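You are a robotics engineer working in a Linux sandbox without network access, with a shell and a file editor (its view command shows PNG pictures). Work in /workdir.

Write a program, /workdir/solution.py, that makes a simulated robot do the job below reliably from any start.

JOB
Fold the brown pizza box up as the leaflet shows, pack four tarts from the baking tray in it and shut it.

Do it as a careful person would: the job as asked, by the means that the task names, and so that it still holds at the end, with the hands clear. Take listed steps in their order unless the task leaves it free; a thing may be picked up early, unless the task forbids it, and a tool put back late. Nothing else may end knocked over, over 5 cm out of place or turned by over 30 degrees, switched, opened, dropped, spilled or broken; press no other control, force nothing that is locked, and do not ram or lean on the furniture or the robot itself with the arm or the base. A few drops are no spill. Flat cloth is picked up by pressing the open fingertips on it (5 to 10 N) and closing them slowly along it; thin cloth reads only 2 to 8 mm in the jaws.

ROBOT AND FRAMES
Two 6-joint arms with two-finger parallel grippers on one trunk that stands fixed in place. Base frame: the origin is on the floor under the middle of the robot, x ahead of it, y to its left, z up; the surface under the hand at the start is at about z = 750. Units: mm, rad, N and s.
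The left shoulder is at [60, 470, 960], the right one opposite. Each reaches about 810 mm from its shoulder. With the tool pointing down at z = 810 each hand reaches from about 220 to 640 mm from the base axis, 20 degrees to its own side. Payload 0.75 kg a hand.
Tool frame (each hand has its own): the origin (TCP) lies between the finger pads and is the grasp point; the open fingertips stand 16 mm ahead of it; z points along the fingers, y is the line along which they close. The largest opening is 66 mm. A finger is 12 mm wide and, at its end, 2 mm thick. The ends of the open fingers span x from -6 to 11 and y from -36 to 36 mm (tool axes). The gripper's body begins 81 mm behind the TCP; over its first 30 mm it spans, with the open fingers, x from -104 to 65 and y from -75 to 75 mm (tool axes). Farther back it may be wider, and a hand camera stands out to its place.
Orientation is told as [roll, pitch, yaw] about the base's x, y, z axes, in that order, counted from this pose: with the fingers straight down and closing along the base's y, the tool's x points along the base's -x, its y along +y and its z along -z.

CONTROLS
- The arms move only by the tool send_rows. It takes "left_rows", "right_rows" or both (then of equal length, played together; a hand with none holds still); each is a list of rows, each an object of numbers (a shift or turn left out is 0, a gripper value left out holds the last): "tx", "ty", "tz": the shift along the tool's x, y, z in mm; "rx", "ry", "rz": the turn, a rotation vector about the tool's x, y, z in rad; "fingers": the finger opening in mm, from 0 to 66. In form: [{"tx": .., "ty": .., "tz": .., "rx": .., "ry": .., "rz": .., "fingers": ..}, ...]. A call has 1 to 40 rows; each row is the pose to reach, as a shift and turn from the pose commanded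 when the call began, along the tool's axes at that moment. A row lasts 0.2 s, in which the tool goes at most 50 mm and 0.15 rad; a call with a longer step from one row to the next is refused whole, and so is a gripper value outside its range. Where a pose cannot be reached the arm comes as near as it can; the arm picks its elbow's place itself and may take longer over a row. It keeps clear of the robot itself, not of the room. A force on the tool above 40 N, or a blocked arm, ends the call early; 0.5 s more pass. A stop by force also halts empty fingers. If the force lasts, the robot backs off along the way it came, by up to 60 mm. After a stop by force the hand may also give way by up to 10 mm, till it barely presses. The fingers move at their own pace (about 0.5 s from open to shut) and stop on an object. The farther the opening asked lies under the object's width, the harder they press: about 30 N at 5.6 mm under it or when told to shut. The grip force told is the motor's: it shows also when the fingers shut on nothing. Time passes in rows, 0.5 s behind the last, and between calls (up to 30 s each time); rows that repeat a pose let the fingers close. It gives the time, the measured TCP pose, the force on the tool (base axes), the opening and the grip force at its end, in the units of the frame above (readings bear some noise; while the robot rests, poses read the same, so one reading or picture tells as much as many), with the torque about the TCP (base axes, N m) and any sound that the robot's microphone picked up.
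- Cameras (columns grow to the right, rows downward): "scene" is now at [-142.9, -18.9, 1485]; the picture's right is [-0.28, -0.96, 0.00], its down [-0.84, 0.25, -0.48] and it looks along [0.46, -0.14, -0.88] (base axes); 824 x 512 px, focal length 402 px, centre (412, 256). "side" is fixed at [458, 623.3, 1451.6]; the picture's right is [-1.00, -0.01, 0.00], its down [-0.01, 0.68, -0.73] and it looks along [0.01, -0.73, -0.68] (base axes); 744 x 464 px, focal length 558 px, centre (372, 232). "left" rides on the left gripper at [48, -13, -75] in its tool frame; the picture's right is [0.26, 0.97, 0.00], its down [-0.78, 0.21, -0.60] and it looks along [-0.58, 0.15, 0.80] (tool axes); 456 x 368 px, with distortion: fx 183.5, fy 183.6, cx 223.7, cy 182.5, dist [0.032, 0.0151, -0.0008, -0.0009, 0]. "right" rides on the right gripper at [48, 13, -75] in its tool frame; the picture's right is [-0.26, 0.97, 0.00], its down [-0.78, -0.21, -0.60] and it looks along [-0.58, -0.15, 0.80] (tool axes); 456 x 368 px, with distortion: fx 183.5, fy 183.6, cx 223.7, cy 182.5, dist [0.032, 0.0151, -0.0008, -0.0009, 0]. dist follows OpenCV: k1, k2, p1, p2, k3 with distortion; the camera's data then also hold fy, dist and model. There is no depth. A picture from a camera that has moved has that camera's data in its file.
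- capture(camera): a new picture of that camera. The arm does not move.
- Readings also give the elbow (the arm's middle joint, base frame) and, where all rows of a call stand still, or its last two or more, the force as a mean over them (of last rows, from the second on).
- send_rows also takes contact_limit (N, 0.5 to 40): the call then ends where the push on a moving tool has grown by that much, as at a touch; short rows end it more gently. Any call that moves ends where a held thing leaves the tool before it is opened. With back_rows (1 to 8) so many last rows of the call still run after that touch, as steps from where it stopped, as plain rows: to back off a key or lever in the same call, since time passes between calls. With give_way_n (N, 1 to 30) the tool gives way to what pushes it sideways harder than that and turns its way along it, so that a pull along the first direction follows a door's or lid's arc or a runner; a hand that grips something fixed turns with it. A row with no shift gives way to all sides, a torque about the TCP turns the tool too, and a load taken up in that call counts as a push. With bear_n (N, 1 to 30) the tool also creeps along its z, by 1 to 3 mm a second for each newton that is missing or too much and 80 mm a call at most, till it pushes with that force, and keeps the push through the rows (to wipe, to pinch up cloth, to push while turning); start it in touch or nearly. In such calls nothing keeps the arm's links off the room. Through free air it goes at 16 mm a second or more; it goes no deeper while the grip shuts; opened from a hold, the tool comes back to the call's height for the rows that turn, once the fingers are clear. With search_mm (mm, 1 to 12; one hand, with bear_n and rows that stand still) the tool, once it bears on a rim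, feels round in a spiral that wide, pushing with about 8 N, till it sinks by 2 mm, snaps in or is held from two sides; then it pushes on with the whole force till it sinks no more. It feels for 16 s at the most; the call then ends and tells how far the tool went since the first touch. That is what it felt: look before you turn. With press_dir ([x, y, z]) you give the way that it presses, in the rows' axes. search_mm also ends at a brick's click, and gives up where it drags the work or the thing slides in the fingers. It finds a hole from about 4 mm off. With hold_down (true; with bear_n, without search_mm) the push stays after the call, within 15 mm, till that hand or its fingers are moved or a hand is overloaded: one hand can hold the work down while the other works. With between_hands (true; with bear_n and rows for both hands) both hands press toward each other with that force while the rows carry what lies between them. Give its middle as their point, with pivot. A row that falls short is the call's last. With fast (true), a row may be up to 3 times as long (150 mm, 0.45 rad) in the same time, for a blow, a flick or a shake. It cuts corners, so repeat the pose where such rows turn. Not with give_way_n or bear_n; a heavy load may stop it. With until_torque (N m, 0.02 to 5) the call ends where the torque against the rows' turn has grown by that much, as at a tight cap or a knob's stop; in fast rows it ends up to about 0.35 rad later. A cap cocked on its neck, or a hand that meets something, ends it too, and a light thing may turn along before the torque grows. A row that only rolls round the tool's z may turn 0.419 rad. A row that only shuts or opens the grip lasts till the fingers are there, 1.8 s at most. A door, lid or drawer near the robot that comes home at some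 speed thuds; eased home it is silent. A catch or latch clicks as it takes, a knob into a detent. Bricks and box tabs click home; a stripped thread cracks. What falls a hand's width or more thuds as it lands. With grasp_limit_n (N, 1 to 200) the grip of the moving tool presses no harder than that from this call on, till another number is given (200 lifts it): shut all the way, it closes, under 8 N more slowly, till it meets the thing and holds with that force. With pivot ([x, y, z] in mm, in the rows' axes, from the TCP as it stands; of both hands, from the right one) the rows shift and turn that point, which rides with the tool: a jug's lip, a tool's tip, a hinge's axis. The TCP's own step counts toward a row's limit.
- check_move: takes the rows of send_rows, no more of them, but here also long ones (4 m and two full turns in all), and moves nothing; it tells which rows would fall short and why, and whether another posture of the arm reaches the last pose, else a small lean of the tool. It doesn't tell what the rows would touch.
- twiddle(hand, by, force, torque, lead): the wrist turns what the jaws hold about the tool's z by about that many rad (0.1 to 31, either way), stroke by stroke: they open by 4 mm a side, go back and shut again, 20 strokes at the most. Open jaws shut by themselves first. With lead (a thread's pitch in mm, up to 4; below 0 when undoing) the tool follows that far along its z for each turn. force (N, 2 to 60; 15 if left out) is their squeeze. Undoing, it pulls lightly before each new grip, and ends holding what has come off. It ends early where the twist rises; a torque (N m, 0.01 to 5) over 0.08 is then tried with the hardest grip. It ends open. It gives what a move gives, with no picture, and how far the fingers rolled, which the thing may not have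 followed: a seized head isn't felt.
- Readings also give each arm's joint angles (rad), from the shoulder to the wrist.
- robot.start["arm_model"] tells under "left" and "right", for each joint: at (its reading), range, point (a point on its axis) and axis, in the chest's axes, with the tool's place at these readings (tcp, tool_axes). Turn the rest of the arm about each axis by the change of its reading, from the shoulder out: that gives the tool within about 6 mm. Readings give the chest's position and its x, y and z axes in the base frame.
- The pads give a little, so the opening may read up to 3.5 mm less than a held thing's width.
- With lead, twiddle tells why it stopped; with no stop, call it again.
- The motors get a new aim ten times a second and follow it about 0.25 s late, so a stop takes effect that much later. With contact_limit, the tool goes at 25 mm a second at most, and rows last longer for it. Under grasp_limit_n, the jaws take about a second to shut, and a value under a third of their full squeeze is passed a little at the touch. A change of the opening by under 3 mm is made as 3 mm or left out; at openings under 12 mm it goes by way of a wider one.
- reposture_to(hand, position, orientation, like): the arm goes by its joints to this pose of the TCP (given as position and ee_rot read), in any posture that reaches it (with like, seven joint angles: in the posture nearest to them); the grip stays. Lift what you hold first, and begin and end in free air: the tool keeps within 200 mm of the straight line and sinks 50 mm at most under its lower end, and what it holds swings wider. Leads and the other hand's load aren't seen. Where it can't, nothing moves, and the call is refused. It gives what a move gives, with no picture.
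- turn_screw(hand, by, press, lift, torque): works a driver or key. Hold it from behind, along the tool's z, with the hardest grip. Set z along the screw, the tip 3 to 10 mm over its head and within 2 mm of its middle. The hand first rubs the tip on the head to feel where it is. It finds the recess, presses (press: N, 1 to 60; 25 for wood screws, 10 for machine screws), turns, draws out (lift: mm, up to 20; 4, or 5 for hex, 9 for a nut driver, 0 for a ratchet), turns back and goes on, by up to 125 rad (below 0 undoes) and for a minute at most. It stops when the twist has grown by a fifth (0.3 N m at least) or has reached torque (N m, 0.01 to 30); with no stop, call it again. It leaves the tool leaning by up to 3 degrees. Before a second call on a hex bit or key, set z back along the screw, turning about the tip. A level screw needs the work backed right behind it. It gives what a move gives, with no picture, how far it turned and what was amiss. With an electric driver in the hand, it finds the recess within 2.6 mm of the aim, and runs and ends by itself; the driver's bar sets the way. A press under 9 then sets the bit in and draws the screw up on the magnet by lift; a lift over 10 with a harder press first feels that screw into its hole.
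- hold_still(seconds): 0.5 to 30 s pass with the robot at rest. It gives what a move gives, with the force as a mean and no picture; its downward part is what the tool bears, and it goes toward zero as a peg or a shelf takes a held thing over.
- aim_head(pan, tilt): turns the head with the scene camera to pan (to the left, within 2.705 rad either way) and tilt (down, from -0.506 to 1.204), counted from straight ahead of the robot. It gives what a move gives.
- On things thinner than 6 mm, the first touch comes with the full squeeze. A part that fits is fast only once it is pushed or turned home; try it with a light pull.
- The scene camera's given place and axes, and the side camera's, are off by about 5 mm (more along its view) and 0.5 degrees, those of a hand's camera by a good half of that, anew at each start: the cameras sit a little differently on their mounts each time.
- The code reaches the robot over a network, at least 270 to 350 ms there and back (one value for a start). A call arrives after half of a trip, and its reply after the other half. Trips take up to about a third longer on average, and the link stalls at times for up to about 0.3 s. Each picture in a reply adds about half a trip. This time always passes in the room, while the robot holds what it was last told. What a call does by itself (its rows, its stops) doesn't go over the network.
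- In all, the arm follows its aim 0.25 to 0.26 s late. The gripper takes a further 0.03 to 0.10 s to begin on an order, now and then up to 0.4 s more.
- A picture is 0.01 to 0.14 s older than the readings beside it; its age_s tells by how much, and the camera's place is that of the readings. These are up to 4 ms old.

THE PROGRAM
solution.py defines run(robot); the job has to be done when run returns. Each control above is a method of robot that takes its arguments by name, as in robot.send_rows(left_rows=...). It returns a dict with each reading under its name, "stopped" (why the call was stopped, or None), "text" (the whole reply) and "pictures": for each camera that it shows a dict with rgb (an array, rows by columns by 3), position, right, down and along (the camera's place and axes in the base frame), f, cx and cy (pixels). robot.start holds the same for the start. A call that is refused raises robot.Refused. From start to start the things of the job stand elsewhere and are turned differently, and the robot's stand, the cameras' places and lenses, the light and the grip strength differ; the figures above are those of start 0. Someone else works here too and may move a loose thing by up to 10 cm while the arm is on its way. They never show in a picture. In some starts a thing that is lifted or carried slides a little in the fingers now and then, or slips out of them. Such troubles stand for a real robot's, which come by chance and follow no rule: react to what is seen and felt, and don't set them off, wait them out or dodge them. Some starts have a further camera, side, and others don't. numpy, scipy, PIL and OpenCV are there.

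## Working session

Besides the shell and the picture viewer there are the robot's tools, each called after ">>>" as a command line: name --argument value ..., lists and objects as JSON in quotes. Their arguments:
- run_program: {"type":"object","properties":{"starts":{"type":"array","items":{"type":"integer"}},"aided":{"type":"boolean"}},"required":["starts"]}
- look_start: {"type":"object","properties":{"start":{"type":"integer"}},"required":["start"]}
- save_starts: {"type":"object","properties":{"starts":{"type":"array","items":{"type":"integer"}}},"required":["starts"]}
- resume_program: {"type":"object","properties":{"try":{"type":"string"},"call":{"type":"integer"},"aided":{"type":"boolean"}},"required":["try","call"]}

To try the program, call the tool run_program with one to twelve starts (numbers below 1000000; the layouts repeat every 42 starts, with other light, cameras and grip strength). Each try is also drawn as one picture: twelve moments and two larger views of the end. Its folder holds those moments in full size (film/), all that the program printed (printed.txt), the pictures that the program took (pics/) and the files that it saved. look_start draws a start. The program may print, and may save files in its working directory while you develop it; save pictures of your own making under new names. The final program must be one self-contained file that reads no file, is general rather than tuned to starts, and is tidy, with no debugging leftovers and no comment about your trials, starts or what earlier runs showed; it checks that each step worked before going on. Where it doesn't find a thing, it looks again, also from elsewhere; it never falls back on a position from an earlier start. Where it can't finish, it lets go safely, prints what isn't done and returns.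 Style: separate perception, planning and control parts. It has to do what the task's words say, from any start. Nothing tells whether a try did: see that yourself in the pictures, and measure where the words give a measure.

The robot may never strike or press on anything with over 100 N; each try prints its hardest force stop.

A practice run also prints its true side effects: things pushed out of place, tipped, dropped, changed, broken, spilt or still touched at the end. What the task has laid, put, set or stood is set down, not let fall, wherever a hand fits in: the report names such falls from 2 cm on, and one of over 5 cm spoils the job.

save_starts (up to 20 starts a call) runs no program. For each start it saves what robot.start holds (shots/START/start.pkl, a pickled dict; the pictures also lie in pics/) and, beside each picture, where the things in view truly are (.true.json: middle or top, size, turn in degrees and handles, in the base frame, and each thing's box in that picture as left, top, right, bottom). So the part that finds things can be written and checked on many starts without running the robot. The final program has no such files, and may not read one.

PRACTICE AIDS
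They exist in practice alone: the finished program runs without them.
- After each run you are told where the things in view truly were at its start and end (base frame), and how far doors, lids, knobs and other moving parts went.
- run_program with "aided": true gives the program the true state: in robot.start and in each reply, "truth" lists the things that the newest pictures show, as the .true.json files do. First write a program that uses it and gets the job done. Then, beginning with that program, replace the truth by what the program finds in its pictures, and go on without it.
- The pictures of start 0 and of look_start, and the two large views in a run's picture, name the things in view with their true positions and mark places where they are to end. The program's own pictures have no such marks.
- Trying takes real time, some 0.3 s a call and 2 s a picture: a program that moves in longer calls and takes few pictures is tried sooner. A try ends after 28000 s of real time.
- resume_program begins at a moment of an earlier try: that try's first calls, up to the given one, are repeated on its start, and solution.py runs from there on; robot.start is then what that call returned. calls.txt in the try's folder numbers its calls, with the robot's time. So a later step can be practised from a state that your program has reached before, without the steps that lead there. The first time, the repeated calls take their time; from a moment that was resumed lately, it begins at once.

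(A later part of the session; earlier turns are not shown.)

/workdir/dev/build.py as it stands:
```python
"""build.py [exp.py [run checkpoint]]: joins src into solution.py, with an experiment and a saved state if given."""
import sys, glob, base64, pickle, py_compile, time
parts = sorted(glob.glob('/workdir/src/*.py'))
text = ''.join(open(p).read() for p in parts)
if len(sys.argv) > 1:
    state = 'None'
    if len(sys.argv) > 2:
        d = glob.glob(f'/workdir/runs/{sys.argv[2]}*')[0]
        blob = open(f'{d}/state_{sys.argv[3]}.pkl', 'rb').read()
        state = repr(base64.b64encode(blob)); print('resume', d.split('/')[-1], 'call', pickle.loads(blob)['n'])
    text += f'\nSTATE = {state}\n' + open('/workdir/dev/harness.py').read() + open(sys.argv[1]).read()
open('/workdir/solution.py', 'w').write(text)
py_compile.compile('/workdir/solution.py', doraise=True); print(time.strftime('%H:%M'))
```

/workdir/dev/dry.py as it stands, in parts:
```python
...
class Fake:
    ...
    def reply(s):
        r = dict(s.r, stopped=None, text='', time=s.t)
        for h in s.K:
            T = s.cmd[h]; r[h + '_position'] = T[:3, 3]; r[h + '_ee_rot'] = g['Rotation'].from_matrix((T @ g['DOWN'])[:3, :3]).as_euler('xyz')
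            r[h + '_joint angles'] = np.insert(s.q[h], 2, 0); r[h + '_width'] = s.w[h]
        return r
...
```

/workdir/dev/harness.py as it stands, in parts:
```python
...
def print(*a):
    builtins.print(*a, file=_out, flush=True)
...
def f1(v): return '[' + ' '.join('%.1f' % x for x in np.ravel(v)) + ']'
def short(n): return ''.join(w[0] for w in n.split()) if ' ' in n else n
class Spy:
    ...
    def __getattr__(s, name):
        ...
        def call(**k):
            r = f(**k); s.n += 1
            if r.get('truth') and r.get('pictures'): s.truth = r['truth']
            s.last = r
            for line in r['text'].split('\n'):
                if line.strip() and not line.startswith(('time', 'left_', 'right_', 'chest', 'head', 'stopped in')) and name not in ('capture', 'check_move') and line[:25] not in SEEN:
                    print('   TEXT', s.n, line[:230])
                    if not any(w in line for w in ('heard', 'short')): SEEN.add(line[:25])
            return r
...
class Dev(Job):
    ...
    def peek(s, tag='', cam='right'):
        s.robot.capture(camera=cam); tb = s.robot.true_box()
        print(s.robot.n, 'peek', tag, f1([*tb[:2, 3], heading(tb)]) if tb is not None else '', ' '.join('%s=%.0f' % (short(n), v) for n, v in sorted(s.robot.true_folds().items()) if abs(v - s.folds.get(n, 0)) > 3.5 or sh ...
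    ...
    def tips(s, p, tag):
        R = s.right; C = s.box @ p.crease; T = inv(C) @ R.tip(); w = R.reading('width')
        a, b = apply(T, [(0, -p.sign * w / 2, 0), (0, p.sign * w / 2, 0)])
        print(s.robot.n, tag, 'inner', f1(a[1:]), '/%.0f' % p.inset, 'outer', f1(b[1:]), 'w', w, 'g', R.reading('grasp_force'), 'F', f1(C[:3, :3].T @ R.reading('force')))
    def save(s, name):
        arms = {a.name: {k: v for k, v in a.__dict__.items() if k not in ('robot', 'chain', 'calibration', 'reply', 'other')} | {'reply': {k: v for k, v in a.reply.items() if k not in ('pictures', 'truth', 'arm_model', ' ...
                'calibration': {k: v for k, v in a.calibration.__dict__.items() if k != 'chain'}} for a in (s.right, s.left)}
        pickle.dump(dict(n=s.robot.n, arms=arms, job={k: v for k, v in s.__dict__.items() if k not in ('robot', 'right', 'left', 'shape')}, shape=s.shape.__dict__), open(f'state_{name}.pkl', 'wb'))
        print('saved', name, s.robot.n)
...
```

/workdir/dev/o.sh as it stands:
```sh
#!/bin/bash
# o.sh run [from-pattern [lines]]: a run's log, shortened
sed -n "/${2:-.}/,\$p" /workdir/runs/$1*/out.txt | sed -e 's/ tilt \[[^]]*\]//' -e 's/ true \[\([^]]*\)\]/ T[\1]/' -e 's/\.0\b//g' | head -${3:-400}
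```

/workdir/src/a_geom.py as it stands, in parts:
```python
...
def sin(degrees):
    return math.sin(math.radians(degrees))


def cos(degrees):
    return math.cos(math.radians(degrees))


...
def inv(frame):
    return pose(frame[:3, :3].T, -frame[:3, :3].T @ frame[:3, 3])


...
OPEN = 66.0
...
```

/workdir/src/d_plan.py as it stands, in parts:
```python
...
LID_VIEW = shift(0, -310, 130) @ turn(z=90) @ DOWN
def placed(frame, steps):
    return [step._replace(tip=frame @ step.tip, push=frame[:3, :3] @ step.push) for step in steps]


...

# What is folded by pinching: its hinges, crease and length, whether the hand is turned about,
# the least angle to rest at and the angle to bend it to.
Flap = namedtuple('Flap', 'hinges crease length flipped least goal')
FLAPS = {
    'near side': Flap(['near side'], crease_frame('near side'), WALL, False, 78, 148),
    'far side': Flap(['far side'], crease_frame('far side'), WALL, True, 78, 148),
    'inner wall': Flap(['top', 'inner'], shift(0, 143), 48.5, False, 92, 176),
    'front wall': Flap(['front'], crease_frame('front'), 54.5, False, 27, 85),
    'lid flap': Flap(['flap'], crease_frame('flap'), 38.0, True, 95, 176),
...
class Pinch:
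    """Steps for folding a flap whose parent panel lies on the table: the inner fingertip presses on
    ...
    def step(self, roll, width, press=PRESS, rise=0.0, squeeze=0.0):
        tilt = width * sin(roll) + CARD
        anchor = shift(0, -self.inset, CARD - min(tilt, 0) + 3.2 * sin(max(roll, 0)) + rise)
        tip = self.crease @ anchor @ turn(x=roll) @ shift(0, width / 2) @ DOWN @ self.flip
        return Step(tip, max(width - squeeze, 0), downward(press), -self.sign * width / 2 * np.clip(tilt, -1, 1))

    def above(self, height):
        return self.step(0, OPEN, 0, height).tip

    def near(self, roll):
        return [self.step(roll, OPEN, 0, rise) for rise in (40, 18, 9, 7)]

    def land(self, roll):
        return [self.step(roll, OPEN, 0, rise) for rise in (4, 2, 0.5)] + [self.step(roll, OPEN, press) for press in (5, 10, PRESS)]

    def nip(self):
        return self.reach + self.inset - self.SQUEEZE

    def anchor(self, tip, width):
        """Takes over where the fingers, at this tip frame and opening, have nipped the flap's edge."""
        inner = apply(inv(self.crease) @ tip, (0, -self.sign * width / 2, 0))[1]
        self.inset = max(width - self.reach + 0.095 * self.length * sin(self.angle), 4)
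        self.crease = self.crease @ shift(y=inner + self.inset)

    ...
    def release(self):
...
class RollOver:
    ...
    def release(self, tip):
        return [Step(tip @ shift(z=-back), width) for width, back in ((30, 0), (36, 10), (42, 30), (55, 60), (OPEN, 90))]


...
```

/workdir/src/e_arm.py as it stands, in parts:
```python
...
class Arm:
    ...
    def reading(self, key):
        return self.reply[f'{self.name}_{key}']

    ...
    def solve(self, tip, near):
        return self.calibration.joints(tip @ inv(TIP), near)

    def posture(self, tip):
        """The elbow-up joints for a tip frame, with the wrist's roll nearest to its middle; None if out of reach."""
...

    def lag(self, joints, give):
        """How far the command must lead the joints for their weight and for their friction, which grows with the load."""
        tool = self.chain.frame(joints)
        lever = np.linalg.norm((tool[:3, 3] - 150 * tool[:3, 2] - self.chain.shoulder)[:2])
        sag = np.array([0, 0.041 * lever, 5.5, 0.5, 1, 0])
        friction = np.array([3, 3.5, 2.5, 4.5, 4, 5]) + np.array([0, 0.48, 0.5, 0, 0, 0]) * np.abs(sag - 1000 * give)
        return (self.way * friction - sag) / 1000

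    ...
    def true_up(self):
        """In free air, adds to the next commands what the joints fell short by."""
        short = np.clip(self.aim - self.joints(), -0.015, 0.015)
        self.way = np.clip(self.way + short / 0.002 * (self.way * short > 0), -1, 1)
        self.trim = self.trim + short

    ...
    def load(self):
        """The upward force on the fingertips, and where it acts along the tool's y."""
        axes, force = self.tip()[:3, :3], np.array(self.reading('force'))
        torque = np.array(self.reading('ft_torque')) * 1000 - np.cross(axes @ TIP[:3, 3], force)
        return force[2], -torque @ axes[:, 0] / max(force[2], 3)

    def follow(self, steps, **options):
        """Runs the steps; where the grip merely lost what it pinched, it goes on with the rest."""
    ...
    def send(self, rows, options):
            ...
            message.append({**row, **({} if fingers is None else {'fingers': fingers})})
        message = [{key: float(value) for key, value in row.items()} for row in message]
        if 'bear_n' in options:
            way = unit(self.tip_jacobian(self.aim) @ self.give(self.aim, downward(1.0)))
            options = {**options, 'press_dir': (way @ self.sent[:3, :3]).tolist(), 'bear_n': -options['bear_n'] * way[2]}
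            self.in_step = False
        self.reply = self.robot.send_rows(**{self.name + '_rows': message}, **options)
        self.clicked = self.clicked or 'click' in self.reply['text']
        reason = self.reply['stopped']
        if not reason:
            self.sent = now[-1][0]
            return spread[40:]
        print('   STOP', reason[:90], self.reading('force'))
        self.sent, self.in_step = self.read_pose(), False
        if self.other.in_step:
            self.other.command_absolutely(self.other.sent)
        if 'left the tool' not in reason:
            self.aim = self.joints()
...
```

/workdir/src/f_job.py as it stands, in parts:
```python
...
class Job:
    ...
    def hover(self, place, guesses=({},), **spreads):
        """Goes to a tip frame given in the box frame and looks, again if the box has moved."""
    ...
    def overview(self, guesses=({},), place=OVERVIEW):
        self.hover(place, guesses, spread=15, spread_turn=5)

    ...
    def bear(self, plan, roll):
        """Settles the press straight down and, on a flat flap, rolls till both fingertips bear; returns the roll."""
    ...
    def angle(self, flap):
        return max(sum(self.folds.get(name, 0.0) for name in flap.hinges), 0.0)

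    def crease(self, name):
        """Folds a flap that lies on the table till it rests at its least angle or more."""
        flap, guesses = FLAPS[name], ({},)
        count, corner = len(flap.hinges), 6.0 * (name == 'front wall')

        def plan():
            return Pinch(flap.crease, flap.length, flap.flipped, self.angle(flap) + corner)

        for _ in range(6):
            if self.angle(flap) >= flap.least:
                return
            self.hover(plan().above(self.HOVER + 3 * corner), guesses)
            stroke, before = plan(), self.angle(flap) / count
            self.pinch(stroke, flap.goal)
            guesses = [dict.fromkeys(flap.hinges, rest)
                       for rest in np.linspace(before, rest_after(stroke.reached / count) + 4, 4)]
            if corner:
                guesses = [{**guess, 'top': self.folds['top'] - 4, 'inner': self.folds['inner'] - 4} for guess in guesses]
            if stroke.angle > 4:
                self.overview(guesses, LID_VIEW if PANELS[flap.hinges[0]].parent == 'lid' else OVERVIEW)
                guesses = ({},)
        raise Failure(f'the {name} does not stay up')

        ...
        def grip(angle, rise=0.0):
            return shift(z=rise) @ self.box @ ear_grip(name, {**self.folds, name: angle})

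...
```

>>> resume_program --try "035_start0" --call 407 --aided true

```text
start 0: the program ran to its end; ended at 876 s after 40 calls; force stops 1, the hardest at 40 N; side effects: tart box lid is still touched; picture: runs/038_start0/film.png
truly, at the start (base frame, mm): brown pizza box middle [438.0, -149.0, 751.0], turned 156.0 degrees; tart middle [501.0, 224.0, 764.0], turned 87.0 degrees; brown pizza box inside top [438.0, -150.0, 753.0], turned 156.0 degrees; tart middle [564.0, 124.0, 764.0], turned 37.0 degrees; tart middle [583.0, 206.0, 764.0], turned 137.0 degrees; tart middle [482.0, 143.0, 764.0], turned -13.0 degrees; baking tray middle [532.0, 174.0, 754.0], turned -13.0 degrees; brown pizza box right front ear middle [385.0, 3.0, 751.0], turned to -0.0 degrees (shut 90.0, open 0.0); brown pizza box right side middle [337.0, -104.0, 751.0], turned to 0.0 degrees (shut 90.0, open 0.0); red towel middle [416.0, 440.0, 771.0], its own corners [[446.0, 491.0, 751.0], [460.0, 377.0, 751.0], [414.0, 402.0, 787.0], [389.0, 546.0, 751.0]], 27% lying open; brown pizza box right back ear middle [291.0, -209.0, 751.0], turned to 0.0 degrees (shut 90.0, open 0.0); brown pizza box inner wall middle [508.0, 7.0, 751.0], turned to 0.0 degrees (shut 90.0, open 0.0); brown pizza box wall top middle [497.0, -18.0, 751.0], turned to -0.0 degrees (shut 90.0, open 0.0); brown pizza box front wall middle [486.0, -43.0, 751.0], turned to -0.0 degrees (shut 90.0, open 0.0); brown pizza box back wall middle [391.0, -255.0, 751.0], turned to -0.0 degrees (shut 90.0, open 0.0); brown pizza box right lid wing middle [253.0, -317.0, 751.0], turned to 0.0 degrees (shut 90.0, open 0.0)
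truly, at the end (base frame, mm): brown pizza box middle [449.0, -339.0, 752.0], turned -162.0 degrees; tart middle [501.0, 224.0, 764.0], turned 87.0 degrees; brown pizza box inside top [450.0, -341.0, 753.0], turned -162.0 degrees; tart middle [564.0, 124.0, 764.0], turned 37.0 degrees; tart middle [583.0, 206.0, 764.0], turned 137.0 degrees; tart middle [482.0, 143.0, 764.0], turned -13.0 degrees; brown pizza box lid flap middle [551.0, -655.0, 752.0], turned to 0.3 degrees (shut 90.0, open 0.0); brown pizza box lid middle [519.0, -554.0, 751.0], turned to 0.1 degrees (shut 90.0, open 0.0); brown pizza box right lid wing middle [424.0, -588.0, 752.0], turned to 0.5 degrees (shut 90.0, open 0.0); brown pizza box left lid wing middle [616.0, -526.0, 752.0], turned to 0.4 degrees (shut 90.0, open 0.0); brown pizza box back wall middle [485.0, -449.0, 752.0], turned to -0.1 degrees (shut 90.0, open 0.0); brown pizza box right back ear middle [420.0, -445.0, 776.0], turned to 82.3 degrees (shut 90.0, open 0.0); brown pizza box left back ear middle [534.0, -407.0, 776.0], turned to 83.9 degrees (shut 90.0, open 0.0); brown pizza box right side middle [366.0, -366.0, 776.0], turned to 88.8 degrees (shut 90.0, open 0.0); baking tray middle [532.0, 174.0, 754.0], turned -13.0 degrees; brown pizza box left side middle [532.0, -312.0, 776.0], turned to 88.8 degrees (shut 90.0, open 0.0)
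truly, parts that move: brown pizza box right front ear turns from 90 (shut) to 0 (open) degrees: -0 at the start, -0 to 89.6 on the way, 89.6 at the end; brown pizza box right side turns from 90 (shut) to 0 (open) degrees: 0 at the start, 0 to 88.9 on the way, 88.8 at the end; brown pizza box right back ear turns from 90 (shut) to 0 (open) degrees: 0 at the start, 0 to 82.3 on the way, 82.3 at the end; brown pizza box inner wall turns from 90 (shut) to 0 (open) degrees: 0 at the start, 0 to 97 on the way, 97 at the end; brown pizza box wall top turns from 90 (shut) to 0 (open) degrees: -0 at the start, -0 to 82 on the way, 82 at the end; brown pizza box front wall turns from 90 (shut) to 0 (open) degrees: -0 at the start, -0 to 89.5 on the way, 89.5 at the end; brown pizza box back wall turns from 90 (shut) to 0 (open) degrees: -0 at the start, -0.1 to 0.8 on the way, -0.1 at the end; brown pizza box right lid wing turns from 90 (shut) to 0 (open) degrees: 0 at the start, 0 to 0.5 on the way, 0.5 at the end
FAILURE the right arm was stopped in row 3 (right hand): the force on the tool passed its limit at 40 N (the readings are from after the stop); the commanded pose is now the measured one
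```

```bash
cd /workdir && dev/o.sh 038 | cut -c1-250 | sed 's/ffe=90 //'
```

```text
   TEXT 408 left joints allow a turn about the tool's z of: [3.84, -2.094]
   TEXT 409 right joints allow a turn about the tool's z of: [3.665, -2.269]
410 look 148/3 box [393.3 -210.2 750.5 -0.9] T[385 -204 -1] nfe=84(90)
414 look 183/18 box [409.2 -352 750.1 11.9] T[403 -343 12] top=87(82)
saved lidstation 414
416 look 191/6 box [410.7 -351.9 749.9 11.7] T[403 -343 12] top=72(?) inner=100(?) ffe=84(90)
420 bear -2.4 inner [-21.2 0.5] /21 outer [44.8 -2.2] w 66 g 0.2 F [-1.2 1.9 15.6]
load [15.6 42.7]
421 nip inner [-19.4 0.9] /21 outer [40.8 -1.7] w 60.3 g 10.7 F [-0.8 -1.3 15.5]
422 peek fw [404 -343 12] fw=0
423 roll 2/60 inner [-21 0.7] /21 outer [38.6 3.2] w 59.7 g 10.7 F [-0.3 1.8 17.9]
424 peek fw [404 -343 12] fw=8
425 roll 8/60 inner [-20.2 0.7] /21 outer [30.6 7.7] w 51.3 g 0.1 F [-1.2 -2 17.8]
426 peek fw [405 -343 12] fw=0
427 roll 20/58 inner [-19.5 1.1] /21 outer [25.5 16.8] w 47.7 g 0 F [-0.2 0.8 15.4]
428 peek fw [405 -343 12] fw=0
429 roll 32/55 inner [-19.9 1.7] /21 outer [16.8 23.9] w 42.9 g 0.1 F [1.1 6.5 10.7]
430 peek fw [405 -343 12] fw=0
   TEXT 431 right hand out of reach, approached as far as the arm can: row 1 (row 1: joint 6 at its end (1 is at the shoulder); short by 6 mm and 0.122 rad)
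431 roll 46/51 inner [-20.1 1.6] /21 outer [16.6 23.7] w 42.9 g 0.1 F [1 5.2 8.5]
432 peek fw [405 -343 12] fw=0
   TEXT 433 right hand out of reach, approached as far as the arm can: row 1 (row 1: joint 6 at its end (1 is at the shoulder); short by 11 mm and 0.035 rad)
435 look 223/13 box [414.6 -353.6 749.2 11.8] T[405 -344 12] top=74(?) inner=105(?)
437 look 207/15 box [414.1 -353.5 749.3 11.8] T[405 -344 12] inner=108(?)
439 look 208/14 box [414.7 -353 749.4 11.7] T[405 -344 12] 
441 look 43/12 box [424.4 -351.6 750.4 13.4] T[426 -343 14] 
443 look 46/9 box [433.7 -350.5 750.5 14.3] T[433 -342 15] 
445 look 46/9 box [437.8 -345.9 750.3 16] T[437 -337 16] 
   TEXT 446 stops so far: 1, the hardest at 40 N
   STOP stopped in row 3 (right hand): the force on the tool passed its limit at 40 N (the reading [4.8, -1.7, 2.3]
FAILURE the right arm was stopped in row 3 (right hand): the force on the tool passed its limit at 40 N (the readings are from after the stop); the commanded pose is now the measured one
saved end 447
real 49 s
```

```bash
cd /workdir && python3 - <<'EOF'
p='src/e_arm.py'; s=open(p).read()
s=s.replace("""    def lag(self, joints, give):""","""    def room(self, tips):
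        \"\"\"The least distance, in rad, from a joint's end or from the straight wrist along these tip frames.\"\"\"
        joints, least = self.posture(tips[0]), np.inf
        if joints is None:
            return -np.inf
        for tip in tips:
            joints, miss = self.solve(tip, joints)
            low, high = self.chain.limits.T
            least = min(least, *(joints - low), *(high - joints), joints[2] - 0.3, joints[4] - 0.15, 1 - miss)
        return least

    def lag(self, joints, give):""")
s=s.replace("""        reason = self.reply['stopped']
""","""        reason = self.reply['stopped'] or ('out of reach' in self.reply['text'] and 'short of its goal')
""")
open(p,'w').write(s)
p='src/d_plan.py'; s=open(p).read()
s=s.replace("""# What is folded by pinching: its hinges, crease and length, whether the hand is turned about,
# the least angle to rest at and the angle to bend it to.
Flap = namedtuple('Flap', 'hinges crease length flipped least goal')""","""# What is folded by pinching: its hinges, crease and length, the least angle to rest at and the angle to bend it to.
Flap = namedtuple('Flap', 'hinges crease length least goal')""")
import re
a=s.index('FLAPS = {'); b=s.index('}',a)
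s=s[:a]+re.sub(r'(False|True), ','',s[a:b])+s[b:]
s=s.replace("""    def near(self, roll):""","""    def rolls(self):
        return [self.step(roll, 50).tip for roll in range(0, 49, 4)]

    def near(self, roll):""")
open(p,'w').write(s)
p='src/f_job.py'; s=open(p).read()
s=s.replace("""        def plan():
            return Pinch(flap.crease, flap.length, flap.flipped, self.angle(flap) + corner)
""","""        def plan():
            return self.plan_pinch(flap, self.angle(flap) + corner)
""")
s=s.replace("""    def crease(self, name):""","""    def plan_pinch(self, flap, angle):
        plans = [Pinch(flap.crease, flap.length, flipped, angle) for flipped in (False, True)]
        return max(plans, key=lambda plan: min(self.right.room([self.box @ tip for tip in plan.rolls()]), 0.2))

    def crease(self, name):""")
open(p,'w').write(s)
p='dev/harness.py'; s=open(p).read()
s=s.replace("'chest', 'head', 'stopped in'","'chest', 'head', 'stopped in', 'left joints', 'right joints', 'stops so far'")
open(p,'w').write(s)
EOF
cat > dev/x2.py <<'EOF'
def stroke_a(j, name, nip, press, stages, squeeze=10):
    flap = FLAPS[name]; arm = j.right
    mk = lambda: j.plan_pinch(flap, j.angle(flap))
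    j.hover(mk().above(70)); plan = mk(); roll = -3.0 if plan.angle < 10 else -0.5
    arm.follow(placed(j.box, plan.near(roll))); arm.true_up()
    arm.follow(placed(j.box, plan.land(roll)), grasp_limit_n=13)
    roll = j.bear(plan, roll); j.tips(plan, 'bear %.1f' % roll); print('load', f1(arm.load()))
    arm.grip([OPEN - 4, plan.nip() - 4]); j.tips(plan, 'nip')
    plan.anchor(inv(j.box) @ arm.tip(), arm.reading('width'))
    depth = plan.length * sin(plan.angle)
    def stuck(now):
        rise = min(depth + plan.inset * sin(now), plan.length)
        return math.sqrt(plan.length ** 2 - rise ** 2) + plan.inset * cos(now) - 0.095 * depth
    for rolls in stages:
        arm.follow(placed(j.box, [plan.step(r, stuck(r), press, squeeze=squeeze) for r in rolls]), grasp_limit_n=nip)
        j.tips(plan, 'roll %.0f/%.0f' % (rolls[-1], stuck(rolls[-1]))); j.peek(short(name))
    plan.last = (46, arm.reading('width'))
    arm.follow(placed(j.box, plan.release()))
    j.overview([{flap.hinges[0]: a} for a in (10, 25, 40)], LID_VIEW)
def exp(j):
    stroke_a(j, 'far wing', 5, 20, [(0, 2), (5, 8), (12, 16, 20), (26, 32, 39, 46)])
    stroke_a(j, 'lid flap', 13, 20, [(3, 11, 19, 27), (35, 43, 46)])
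    stroke_a(j, 'near wing', 22, 26, [(0, 2), (5, 8), (12, 16, 20), (26, 32, 39, 46)])
    j.save('a')
EOF
python3 dev/build.py dev/x2.py 038 lidstation && python3 dev/dry.py 0
```

```text
resume 038_start0 call 414
21:02
sim time 68.20000000000017
```

```bash
cd /workdir && ls && wc -l src/*.py dev/*.py && cat dev/x2.py && cat dev/o.sh
```

```text
__pycache__
dev
pics
runs
shots
solution.py
src
start0
v
   138 src/a_geom.py
    89 src/b_box.py
   313 src/c_see.py
   194 src/d_plan.py
   214 src/e_arm.py
   281 src/f_job.py
     1 dev/armmodel.py
    13 dev/build.py
    47 dev/dry.py
    21 dev/e1.py
    15 dev/e2.py
    11 dev/e3.py
    21 dev/e4.py
    16 dev/e5.py
    18 dev/e6.py
    14 dev/e7.py
    12 dev/e8.py
    21 dev/e9.py
    92 dev/harness.py
    27 dev/kin.py
   149 dev/lib.py
     3 dev/model0.py
    18 dev/mont.py
     5 dev/mv.py
    41 dev/off.py
    12 dev/summ.py
    11 dev/t.py
    16 dev/t1.py
    10 dev/t10.py
    13 dev/t11.py
    13 dev/t12.py
    10 dev/t13.py
     6 dev/t14.py
    13 dev/t15.py
    14 dev/t16.py
    13 dev/t2.py
    36 dev/t3.py
    13 dev/t4.py
     6 dev/t5.py
    24 dev/t6.py
    39 dev/t7.py
    27 dev/t8.py
    10 dev/t9.py
    35 dev/util.py
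   161 dev/vis.py
    14 dev/x1.py
    24 dev/x2.py
  2294 total
def stroke_a(j, name, nip, press, stages, squeeze=10):
    flap = FLAPS[name]; arm = j.right
    mk = lambda: j.plan_pinch(flap, j.angle(flap))
    j.hover(mk().above(70)); plan = mk(); roll = -3.0 if plan.angle < 10 else -0.5
    arm.follow(placed(j.box, plan.near(roll))); arm.true_up()
    arm.follow(placed(j.box, plan.land(roll)), grasp_limit_n=13)
    roll = j.bear(plan, roll); j.tips(plan, 'bear %.1f' % roll); print('load', f1(arm.load()))
    arm.grip([OPEN - 4, plan.nip() - 4]); j.tips(plan, 'nip')
    plan.anchor(inv(j.box) @ arm.tip(), arm.reading('width'))
    depth = plan.length * sin(plan.angle)
    def stuck(now):
        rise = min(depth + plan.inset * sin(now), plan.length)
        return math.sqrt(plan.length ** 2 - rise ** 2) + plan.inset * cos(now) - 0.095 * depth
    for rolls in stages:
        arm.follow(placed(j.box, [plan.step(r, stuck(r), press, squeeze=squeeze) for r in rolls]), grasp_limit_n=nip)
        j.tips(plan, 'roll %.0f/%.0f' % (rolls[-1], stuck(rolls[-1]))); j.peek(short(name))
    plan.last = (46, arm.reading('width'))
    arm.follow(placed(j.box, plan.release()))
    j.overview([{flap.hinges[0]: a} for a in (10, 25, 40)], LID_VIEW)
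def exp(j):
    stroke_a(j, 'far wing', 5, 20, [(0, 2), (5, 8), (12, 16, 20), (26, 32, 39, 46)])
    stroke_a(j, 'lid flap', 13, 20, [(3, 11, 19, 27), (35, 43, 46)])
    stroke_a(j, 'near wing', 22, 26, [(0, 2), (5, 8), (12, 16, 20), (26, 32, 39, 46)])
    j.save('a')
#!/bin/bash
# o.sh run [from-pattern [lines]]: a run's log, shortened
sed -n "/${2:-.}/,\$p" /workdir/runs/$1*/out.txt | sed -e 's/ tilt \[[^]]*\]//' -e 's/ true \[\([^]]*\)\]/ T[\1]/' -e 's/\.0\b//g' | head -${3:-400}
```

```bash
cd /workdir && cat src/a_geom.py src/b_box.py
```

```text
"""Folds a pizza box from its blank, packs four tarts in it and shuts it.

Lengths are in mm and angles in degrees, except joint angles, which are in rad.
The box frame lies on the table under the middle of the box's floor, with y
toward the roll-over front wall and x toward the side far from the robot.
The tip frame has the tool's axes and lies midway between the fingertips.
"""
import math
from collections import namedtuple

import cv2
import numpy as np
from scipy.linalg import block_diag
from scipy.spatial.transform import Rotation


# ==========================================================================
# Geometry
# ==========================================================================

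def sin(degrees):
    return math.sin(math.radians(degrees))


def cos(degrees):
    return math.cos(math.radians(degrees))


def pose(rotation, position):
    frame = np.eye(4)
    frame[:3, :3] = rotation
    frame[:3, 3] = position
    return frame


def shift(x=0.0, y=0.0, z=0.0):
    return pose(np.eye(3), (x, y, z))


def twist(six):
    """The frame with this shift and rotation vector."""
    return pose(Rotation.from_rotvec(np.radians(six[3:6])).as_matrix(), six[:3])


def untwist(frame):
    return np.r_[frame[:3, 3], np.degrees(Rotation.from_matrix(frame[:3, :3]).as_rotvec())]


def turn(x=0.0, y=0.0, z=0.0):
    return twist([0, 0, 0, x, y, z])


def inv(frame):
    return pose(frame[:3, :3].T, -frame[:3, :3].T @ frame[:3, 3])


def apply(frame, points):
    return np.asarray(points, float) @ frame[:3, :3].T + frame[:3, 3]


def blend(a, b, share):
    return a @ twist(untwist(inv(a) @ b) * share)


def heading(frame):
    return math.degrees(math.atan2(frame[1, 0], frame[0, 0]))


def square_up(columns):
    """The rotation nearest to three measured axes."""
    u, _, v = np.linalg.svd(np.array(columns, float).T)
    return u @ v


def unit(vectors):
    return vectors / (np.linalg.norm(vectors, axis=-1, keepdims=True) + 1e-9)


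def slopes(function, at, step=0.02):
    """The Jacobian of a function, by differences."""
    middle = function(at)
    return np.array([(function(at + step * e) - middle) / step for e in np.eye(len(at))]).T


def inside(polygon, points):
    a = np.asarray(polygon, float)
    b = np.roll(a, -1, 0)
    x, y = points[:, :1], points[:, 1:2]
    with np.errstate(all='ignore'):
        crossing = a[:, 0] + (y - a[:, 1]) * (b[:, 0] - a[:, 0]) / (b[:, 1] - a[:, 1])
        return (((a[:, 1] > y) != (b[:, 1] > y)) & (x < crossing)).sum(1) % 2 == 1


DOWN = turn(y=180)
TIP = shift(3.7, 0, 16)
OPEN = 66.0
TABLE = 750.0


class Chain:
    """One arm's six joints, from the robot's own arm model."""
    USED = [0, 1, 3, 4, 5, 6]

    def __init__(self, model, chest):
        self.zero = np.array(model['at'])[self.USED]
        self.limits = np.array(model['range'])[self.USED]
        self.points = np.array(model['point'])[self.USED] + chest
        self.axes = unit(np.array(model['axis'])[self.USED])
        self.tool = pose(square_up(model['tool_axes']), np.array(model['tcp']) + chest)
        self.shoulder = self.points[1]

    def forward(self, joints):
        """The tool's frame and its Jacobian."""
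        frame, axes, points = np.eye(4), [], []
        turns = Rotation.from_rotvec(self.axes * (joints - self.zero)[:, None]).as_matrix()
        for axis, point, rotation in zip(self.axes, self.points, turns):
            axes.append(frame[:3, :3] @ axis)
            points.append(frame[:3, :3] @ point + frame[:3, 3])
            frame = frame @ pose(rotation, point - rotation @ point)
        frame = frame @ self.tool
        return frame, np.vstack([np.cross(axes, frame[:3, 3] - points).T, np.transpose(axes)])

    def frame(self, joints):
        return self.forward(joints)[0]

    def solve(self, target, joints):
        """The joints nearest to the given ones that reach the target, and what they miss it by."""
        weights = np.array([1, 1, 1, 200, 200, 200.0])
        for _ in range(60):
            frame, jacobian = self.forward(joints)
            rotation = Rotation.from_matrix(target[:3, :3] @ frame[:3, :3].T).as_rotvec()
            error = np.r_[target[:3, 3] - frame[:3, 3], rotation] * weights
            if np.abs(error).max() < 0.02:
                break
            jacobian = jacobian * weights[:, None]
            step = np.linalg.solve(jacobian.T @ jacobian + 9 * np.eye(6), jacobian.T @ error)
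            joints = joints + step / max(1, np.abs(step).max() / 0.3)
        return joints, np.abs(error).max()


# ==========================================================================
# The box: panels of the flat blank, each hinged to its parent
# ==========================================================================

CARD = 2.8
WALL = 48.0
SIDES = {'near': -1, 'far': 1}
Panel = namedtuple('Panel', 'parent crease axis outline')


def mirrored(outline):
    return [(-x, y) for x, y in outline[::-1]]


def blank_panels():
    def across(parent, crease, way, half):
        return Panel(parent, (0, crease), (way, 0), half + mirrored(half))

    panels = {
        'floor': across(None, 0, 1, [(86.5, -91.5), (86.5, 91.5)]),
        'front': across('floor', 91.5, 1, [(86.5, 91.5), (86.5, 139.5)]),
        'top': across('front', 139.5, 1, [(82.5, 139.5), (82.5, 146.4)]),
        'inner': across('top', 146.4, 1, [(82.5, 146.4), (82.5, 191.5), (64, 191.5),
                                          (62, 194), (31, 194), (29, 191.5)]),
        'back': across('floor', -91.5, -1, [(86.5, -139.5), (86.5, -91.5)]),
        'lid': across('back', -139.5, -1, [(82, -312), (82, -139.5)]),
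        'flap': across('lid', -312, -1, [(66, -350), (77, -312)]),
    }
    for name, sign in SIDES.items():
        place = list if sign > 0 else mirrored
        side = name + ' side'
        panels[side] = Panel('floor', (86.5 * sign, 0), (0, -sign), place(
            [(86.5, -88), (134.5, -88), (134.5, 88), (86.5, 88)]))
        panels[name + ' front ear'] = Panel(side, (0, 88), (1, 0), place(
            [(89.5, 88), (133, 88), (133, 128), (120, 146.5), (89.5, 146.5)]))
        panels[name + ' back ear'] = Panel(side, (0, -88), (-1, 0), place(
            [(89.5, -142), (120, -142), (133, -124), (133, -88), (89.5, -88)]))
        panels[name + ' wing'] = Panel('lid', (82 * sign, 0), (0, -sign), place(
            [(82, -303), (121, -291), (121, -187), (109, -168), (95, -153), (82, -147)]))
    return panels


PANELS = blank_panels()
SLOTS = [[(x - 18, 82), (x - 18, 87), (x + 18, 87), (x + 18, 82)] for x in (47, -47)]


def panel_frames(folds):
    """For each panel, the map from the flat blank's coordinates to the box frame."""
    frames = {None: np.eye(4)}
    for name, panel in PANELS.items():
        hinge = np.array([*panel.crease, CARD / 2])
        rotation = turn(*np.multiply(panel.axis, folds.get(name, 0.0)))[:3, :3]
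        frames[name] = frames[panel.parent] @ pose(rotation, hinge - rotation @ hinge)
    del frames[None]
    return frames


def edge_samples(gap=5.0):
    """Rows of panel number, place and direction along all edges of the blank."""
    rows = []
    for number, (name, panel) in enumerate(PANELS.items()):
        for outline in [panel.outline] + (SLOTS if name == 'floor' else []):
            corners = np.array(outline, float)
            for a, b in zip(corners, np.roll(corners, -1, 0)):
                count = int(np.linalg.norm(b - a) / gap + 0.1)
                rows += [(number, *(a + (i + 0.5) / count * (b - a)), *unit(b - a)) for i in range(count)]
    return np.array(rows)


EDGES = edge_samples()


def ray_hits(frames, eye, points):
    """Per panel and point, where the ray through the point meets the panel: 1 at the point, inf if never."""
    hits = np.full((len(PANELS), len(points)), np.inf)
    for number, (name, panel) in enumerate(PANELS.items()):
        back = inv(frames[name])
        start = apply(back, eye)
        way = apply(back, points) - start
        with np.errstate(all='ignore'):
            share = (CARD / 2 - start[2]) / way[:, 2]
            spot = start + share[:, None] * way
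        met = (share > 0) & inside(panel.outline, spot)
        for slot in SLOTS if name == 'floor' else []:
            met &= ~inside(slot, spot)
        hits[number, met] = share[met]
    return hits
```

```bash
cd /workdir && cat src/d_plan.py
```

```text
# ==========================================================================
# Planning
# ==========================================================================

# A tip frame, the opening, the force to push with and how far along the tool's y that force acts.
Step = namedtuple('Step', 'tip fingers push lever', defaults=(None, np.zeros(3), 0.0))
PRESS = 14.0
OVERVIEW = shift(-20, -120, 140) @ turn(z=90) @ DOWN
LID_VIEW = shift(0, -310, 130) @ turn(z=90) @ DOWN


def placed(frame, steps):
    return [step._replace(tip=frame @ step.tip, push=frame[:3, :3] @ step.push) for step in steps]


def downward(force):
    return np.array([0, 0, -force])


def crease_frame(name):
    """A panel's crease in the flat blank's coordinates, with y toward the panel."""
    panel = PANELS[name]
    return shift(*panel.crease) @ turn(z=math.degrees(math.atan2(panel.axis[1], panel.axis[0])))


def face_grip(name, angle, depth=16.0):
    """The tip frame that holds a wall by its faces from above when the wall stands at this angle."""
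    return crease_frame(name) @ shift(z=CARD / 2) @ turn(x=angle - 90) @ shift(z=WALL - depth) @ DOWN


# What is folded by pinching: its hinges, crease and length, the least angle to rest at and the angle to bend it to.
Flap = namedtuple('Flap', 'hinges crease length least goal')
FLAPS = {
    'near side': Flap(['near side'], crease_frame('near side'), WALL, 78, 148),
    'far side': Flap(['far side'], crease_frame('far side'), WALL, 78, 148),
    'inner wall': Flap(['top', 'inner'], shift(0, 143), 48.5, 92, 176),
    'front wall': Flap(['front'], crease_frame('front'), 54.5, 27, 85),
    'lid flap': Flap(['flap'], crease_frame('flap'), 38.0, 95, 176),
    'near wing': Flap(['near wing'], shift(0, -240) @ crease_frame('near wing'), 39.0, 90, 170),
    'far wing': Flap(['far wing'], shift(0, -240) @ crease_frame('far wing'), 39.0, 90, 170),
}

# The hand's yaw in the box frame on each ear before it is folded, which leaves the wrist room to twist it.
EARS = {'far back ear': 90, 'near back ear': -90, 'near front ear': 90, 'far front ear': -90}


def ear_grip(name, folds, radius=30.0, depth=15.0):
    """The tip frame that holds an ear by its faces from above."""
    side = PANELS[name].parent
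    x, y = PANELS[side].crease[0], PANELS[name].crease[1]
    upright = shift(x, y + math.copysign(radius, y), WALL - depth) @ turn(z=EARS[name]) @ DOWN
    return panel_frames(folds)[name] @ inv(panel_frames({side: 90})[name]) @ upright


class Pinch:
    """Steps for folding a flap whose parent panel lies on the table: the inner fingertip presses on
    the parent, inset from the crease, while the outer one works the flap.  The crease frame lies
    on the table with y toward the flap."""
    GAP, SQUEEZE = 6.0, 7.0

    def __init__(self, crease, length, flipped, angle):
        self.crease, self.length, self.angle = crease, length, angle
        self.reach = length * cos(min(angle, 90)) + CARD / 2 * sin(angle)
        self.inset = min(length + 6, OPEN - self.reach - self.GAP)
        self.flip = turn(z=180 * flipped)
        self.sign = -1 if flipped else 1
        self.last, self.reached, self.way_back = (0, OPEN), angle, []

    def step(self, roll, width, press=PRESS, rise=0.0, squeeze=0.0):
        tilt = width * sin(roll) + CARD
        anchor = shift(0, -self.inset, CARD - min(tilt, 0) + 3.2 * sin(max(roll, 0)) + rise)
        tip = self.crease @ anchor @ turn(x=roll) @ shift(0, width / 2) @ DOWN @ self.flip
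        return Step(tip, max(width - squeeze, 0), downward(press), -self.sign * width / 2 * np.clip(tilt, -1, 1))

    def above(self, height):
        return self.step(0, OPEN, 0, height).tip

    def rolls(self):
        return [self.step(roll, 50).tip for roll in range(0, 49, 4)]

    def near(self, roll):
        return [self.step(roll, OPEN, 0, rise) for rise in (40, 18, 9, 7)]

    def land(self, roll):
        return [self.step(roll, OPEN, 0, rise) for rise in (4, 2, 0.5)] + [self.step(roll, OPEN, press) for press in (5, 10, PRESS)]

    def nip(self):
        return self.reach + self.inset - self.SQUEEZE

    def anchor(self, tip, width):
        """Takes over where the fingers, at this tip frame and opening, have nipped the flap's edge."""
        inner = apply(inv(self.crease) @ tip, (0, -self.sign * width / 2, 0))[1]
        self.inset = max(width - self.reach + 0.095 * self.length * sin(self.angle), 4)
        self.crease = self.crease @ shift(y=inner + self.inset)

    def fold(self, roll, goal):
        """The nipped edge sticks on the outer finger while the hand rolls about the inner tip.  Once the
        flap is steep enough to slide on the finger, the outer tip sweeps it round the crease."""
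        depth, sweeps = self.length * sin(self.angle), goal > 115

        def stuck(now):
            rise = min(depth + self.inset * sin(now), self.length)
            width = math.sqrt(self.length ** 2 - rise ** 2) + self.inset * cos(now) - 0.095 * depth
            return width, now + math.degrees(math.asin(rise / self.length))

        end = next((now for now in np.arange(roll + 2, 46) if stuck(now)[1] > (now + 55 if sweeps else goal)), 46)
        rolls = np.linspace(roll + 2, end, int((end - roll) / 4.5) + 2)
        steps = [self.step(now, stuck(now)[0], squeeze=self.SQUEEZE * (self.angle < 40)) for now in rolls]
        self.last, self.reached = (end, stuck(end)[0]), stuck(end)[1]
        if end == 46 or not sweeps:
            return steps
        radius = min(0.6 * self.length, 0.62 * self.inset)

        def on_arc(at):
            x, z = self.inset + radius * cos(at) + CARD / 2 * sin(at), radius * sin(at) - CARD * cos(at)
            return math.degrees(math.atan2(z, x)), math.hypot(x, z)

        path = list(np.linspace(self.last, on_arc(115), 7)[1:]) + [on_arc(at) for at in np.linspace(115, goal, 6)[1:]]
        self.last, self.reached, self.way_back = on_arc(100), goal, [on_arc(at) for at in np.linspace(goal, 100, 5)[1:]]
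        return steps + [self.step(*place) for place in path]

    def release(self):
        roll, width = self.last
        steps = [self.step(*place, PRESS / 2) for place in self.way_back]
        steps += [self.step(roll, width, 0, rise)._replace(fingers=None) for rise in (2, 8, 15)]
        for share in np.linspace(0, 1, 5)[1:]:
            steps.append(self.step(roll * (1 - 0.4 * share), width + (OPEN - width) * share, 0, 16 + 8 * share))
        return steps + [self.step(0.45 * roll, OPEN, 0, 45), self.step(0.3 * roll, OPEN, 0, 70)]


class RollOver:
    """The left hand's steps for rolling the inner wall over the ears while the box is held down.  The hand leans
    outward: its lower fingertip pushes the front wall upright, then the upper one presses the inner wall round."""
    UPRIGHT, OUTER, INNER, TORQUE = 88.0, 35.0, 26.0, 110.0
    PLACE, SIDE_LEAN = -58.0, 0.0

    def __init__(self, folds):
        self.folds = folds

    def hand(self, lower_tip, width, lean, back=0.0):
        return (shift(*lower_tip) @ turn(x=-lean) @ shift(self.PLACE, -width / 2, back)
                @ turn(y=-self.SIDE_LEAN) @ DOWN)

    def wall_push(self, angle, torque=0.0, gap=0.0, back=0.0):
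        wall = panel_frames({'front': angle})['front']
        lean = np.interp(angle, (40, self.UPRIGHT), (45, 32))
        tip = self.hand(apply(wall, (0, 91.5 + self.OUTER, 0)) + (0, gap, 0), OPEN, lean, back)
        return Step(tip, OPEN, wall[:3, 2] * torque / self.OUTER, OPEN / 2)

    def approach(self):
        return [self.wall_push(self.folds['front'], 0, 22, back) for back in (75, 40, 15, 0, 0)]

    def raise_wall(self):
        start = self.folds['front']
        return [self.wall_push(start, 0, 10)] + [self.wall_push(angle, min(3.5 * (angle - start), self.TORQUE))
                                                 for angle in np.linspace(start, self.UPRIGHT, 12)]

    def wall_turn(self, share, clear=0.0):
        folds = {name: self.folds[name] + share * (90 - self.folds[name]) for name in ('top', 'inner')}
        wall = panel_frames({'front': self.UPRIGHT, **folds})['inner']
        upper = apply(wall, (0, 146.4 + self.INNER, 0))
        lean, span = 32, 94 - upper[1]
        lower = upper + (0, span, -span * sin(lean) / cos(lean))
        push = np.array([0, np.interp(share, (0, 0.7), (-3, 0)), np.interp(share, (0, 0.3, 0.8, 1), (0, -6, -6, -3))])
        width = span / cos(lean) + clear
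        return Step(self.hand(lower, width, lean), width, push)

    def turn_over(self):
        return ([self.wall_turn(0, clear) for clear in (20, 15, 10, 5)]
                + [self.wall_turn(share) for share in np.linspace(0, 0.55, 10)])

    def hook(self, tip):
        """Eases the push off where the hand has got to, while the fingers hold the inner wall down."""
        return [Step(tip, 21.0)] * 3

    def release(self, tip):
        return [Step(tip @ shift(z=-back), width) for width, back in ((30, 0), (36, 10), (42, 30), (55, 60), (OPEN, 90))]


def wall_grip(width, height, gap=0.0):
    """The right hand's tip frame astride the front wall, with the outer fingertip this gap outside it."""
    return shift(56, 93 + gap - width / 2, height) @ turn(y=13) @ DOWN


def on_ridge(rise):
    """The left hand's tip frame when its shut fingers lie this far above the front wall's top."""
    return shift(-55, 75, 49 + rise) @ turn(x=-40) @ DOWN


def rest_after(angle):
    """Where a crease comes to rest after it was held at this angle."""
    return 0.64 * angle - 6.5
```

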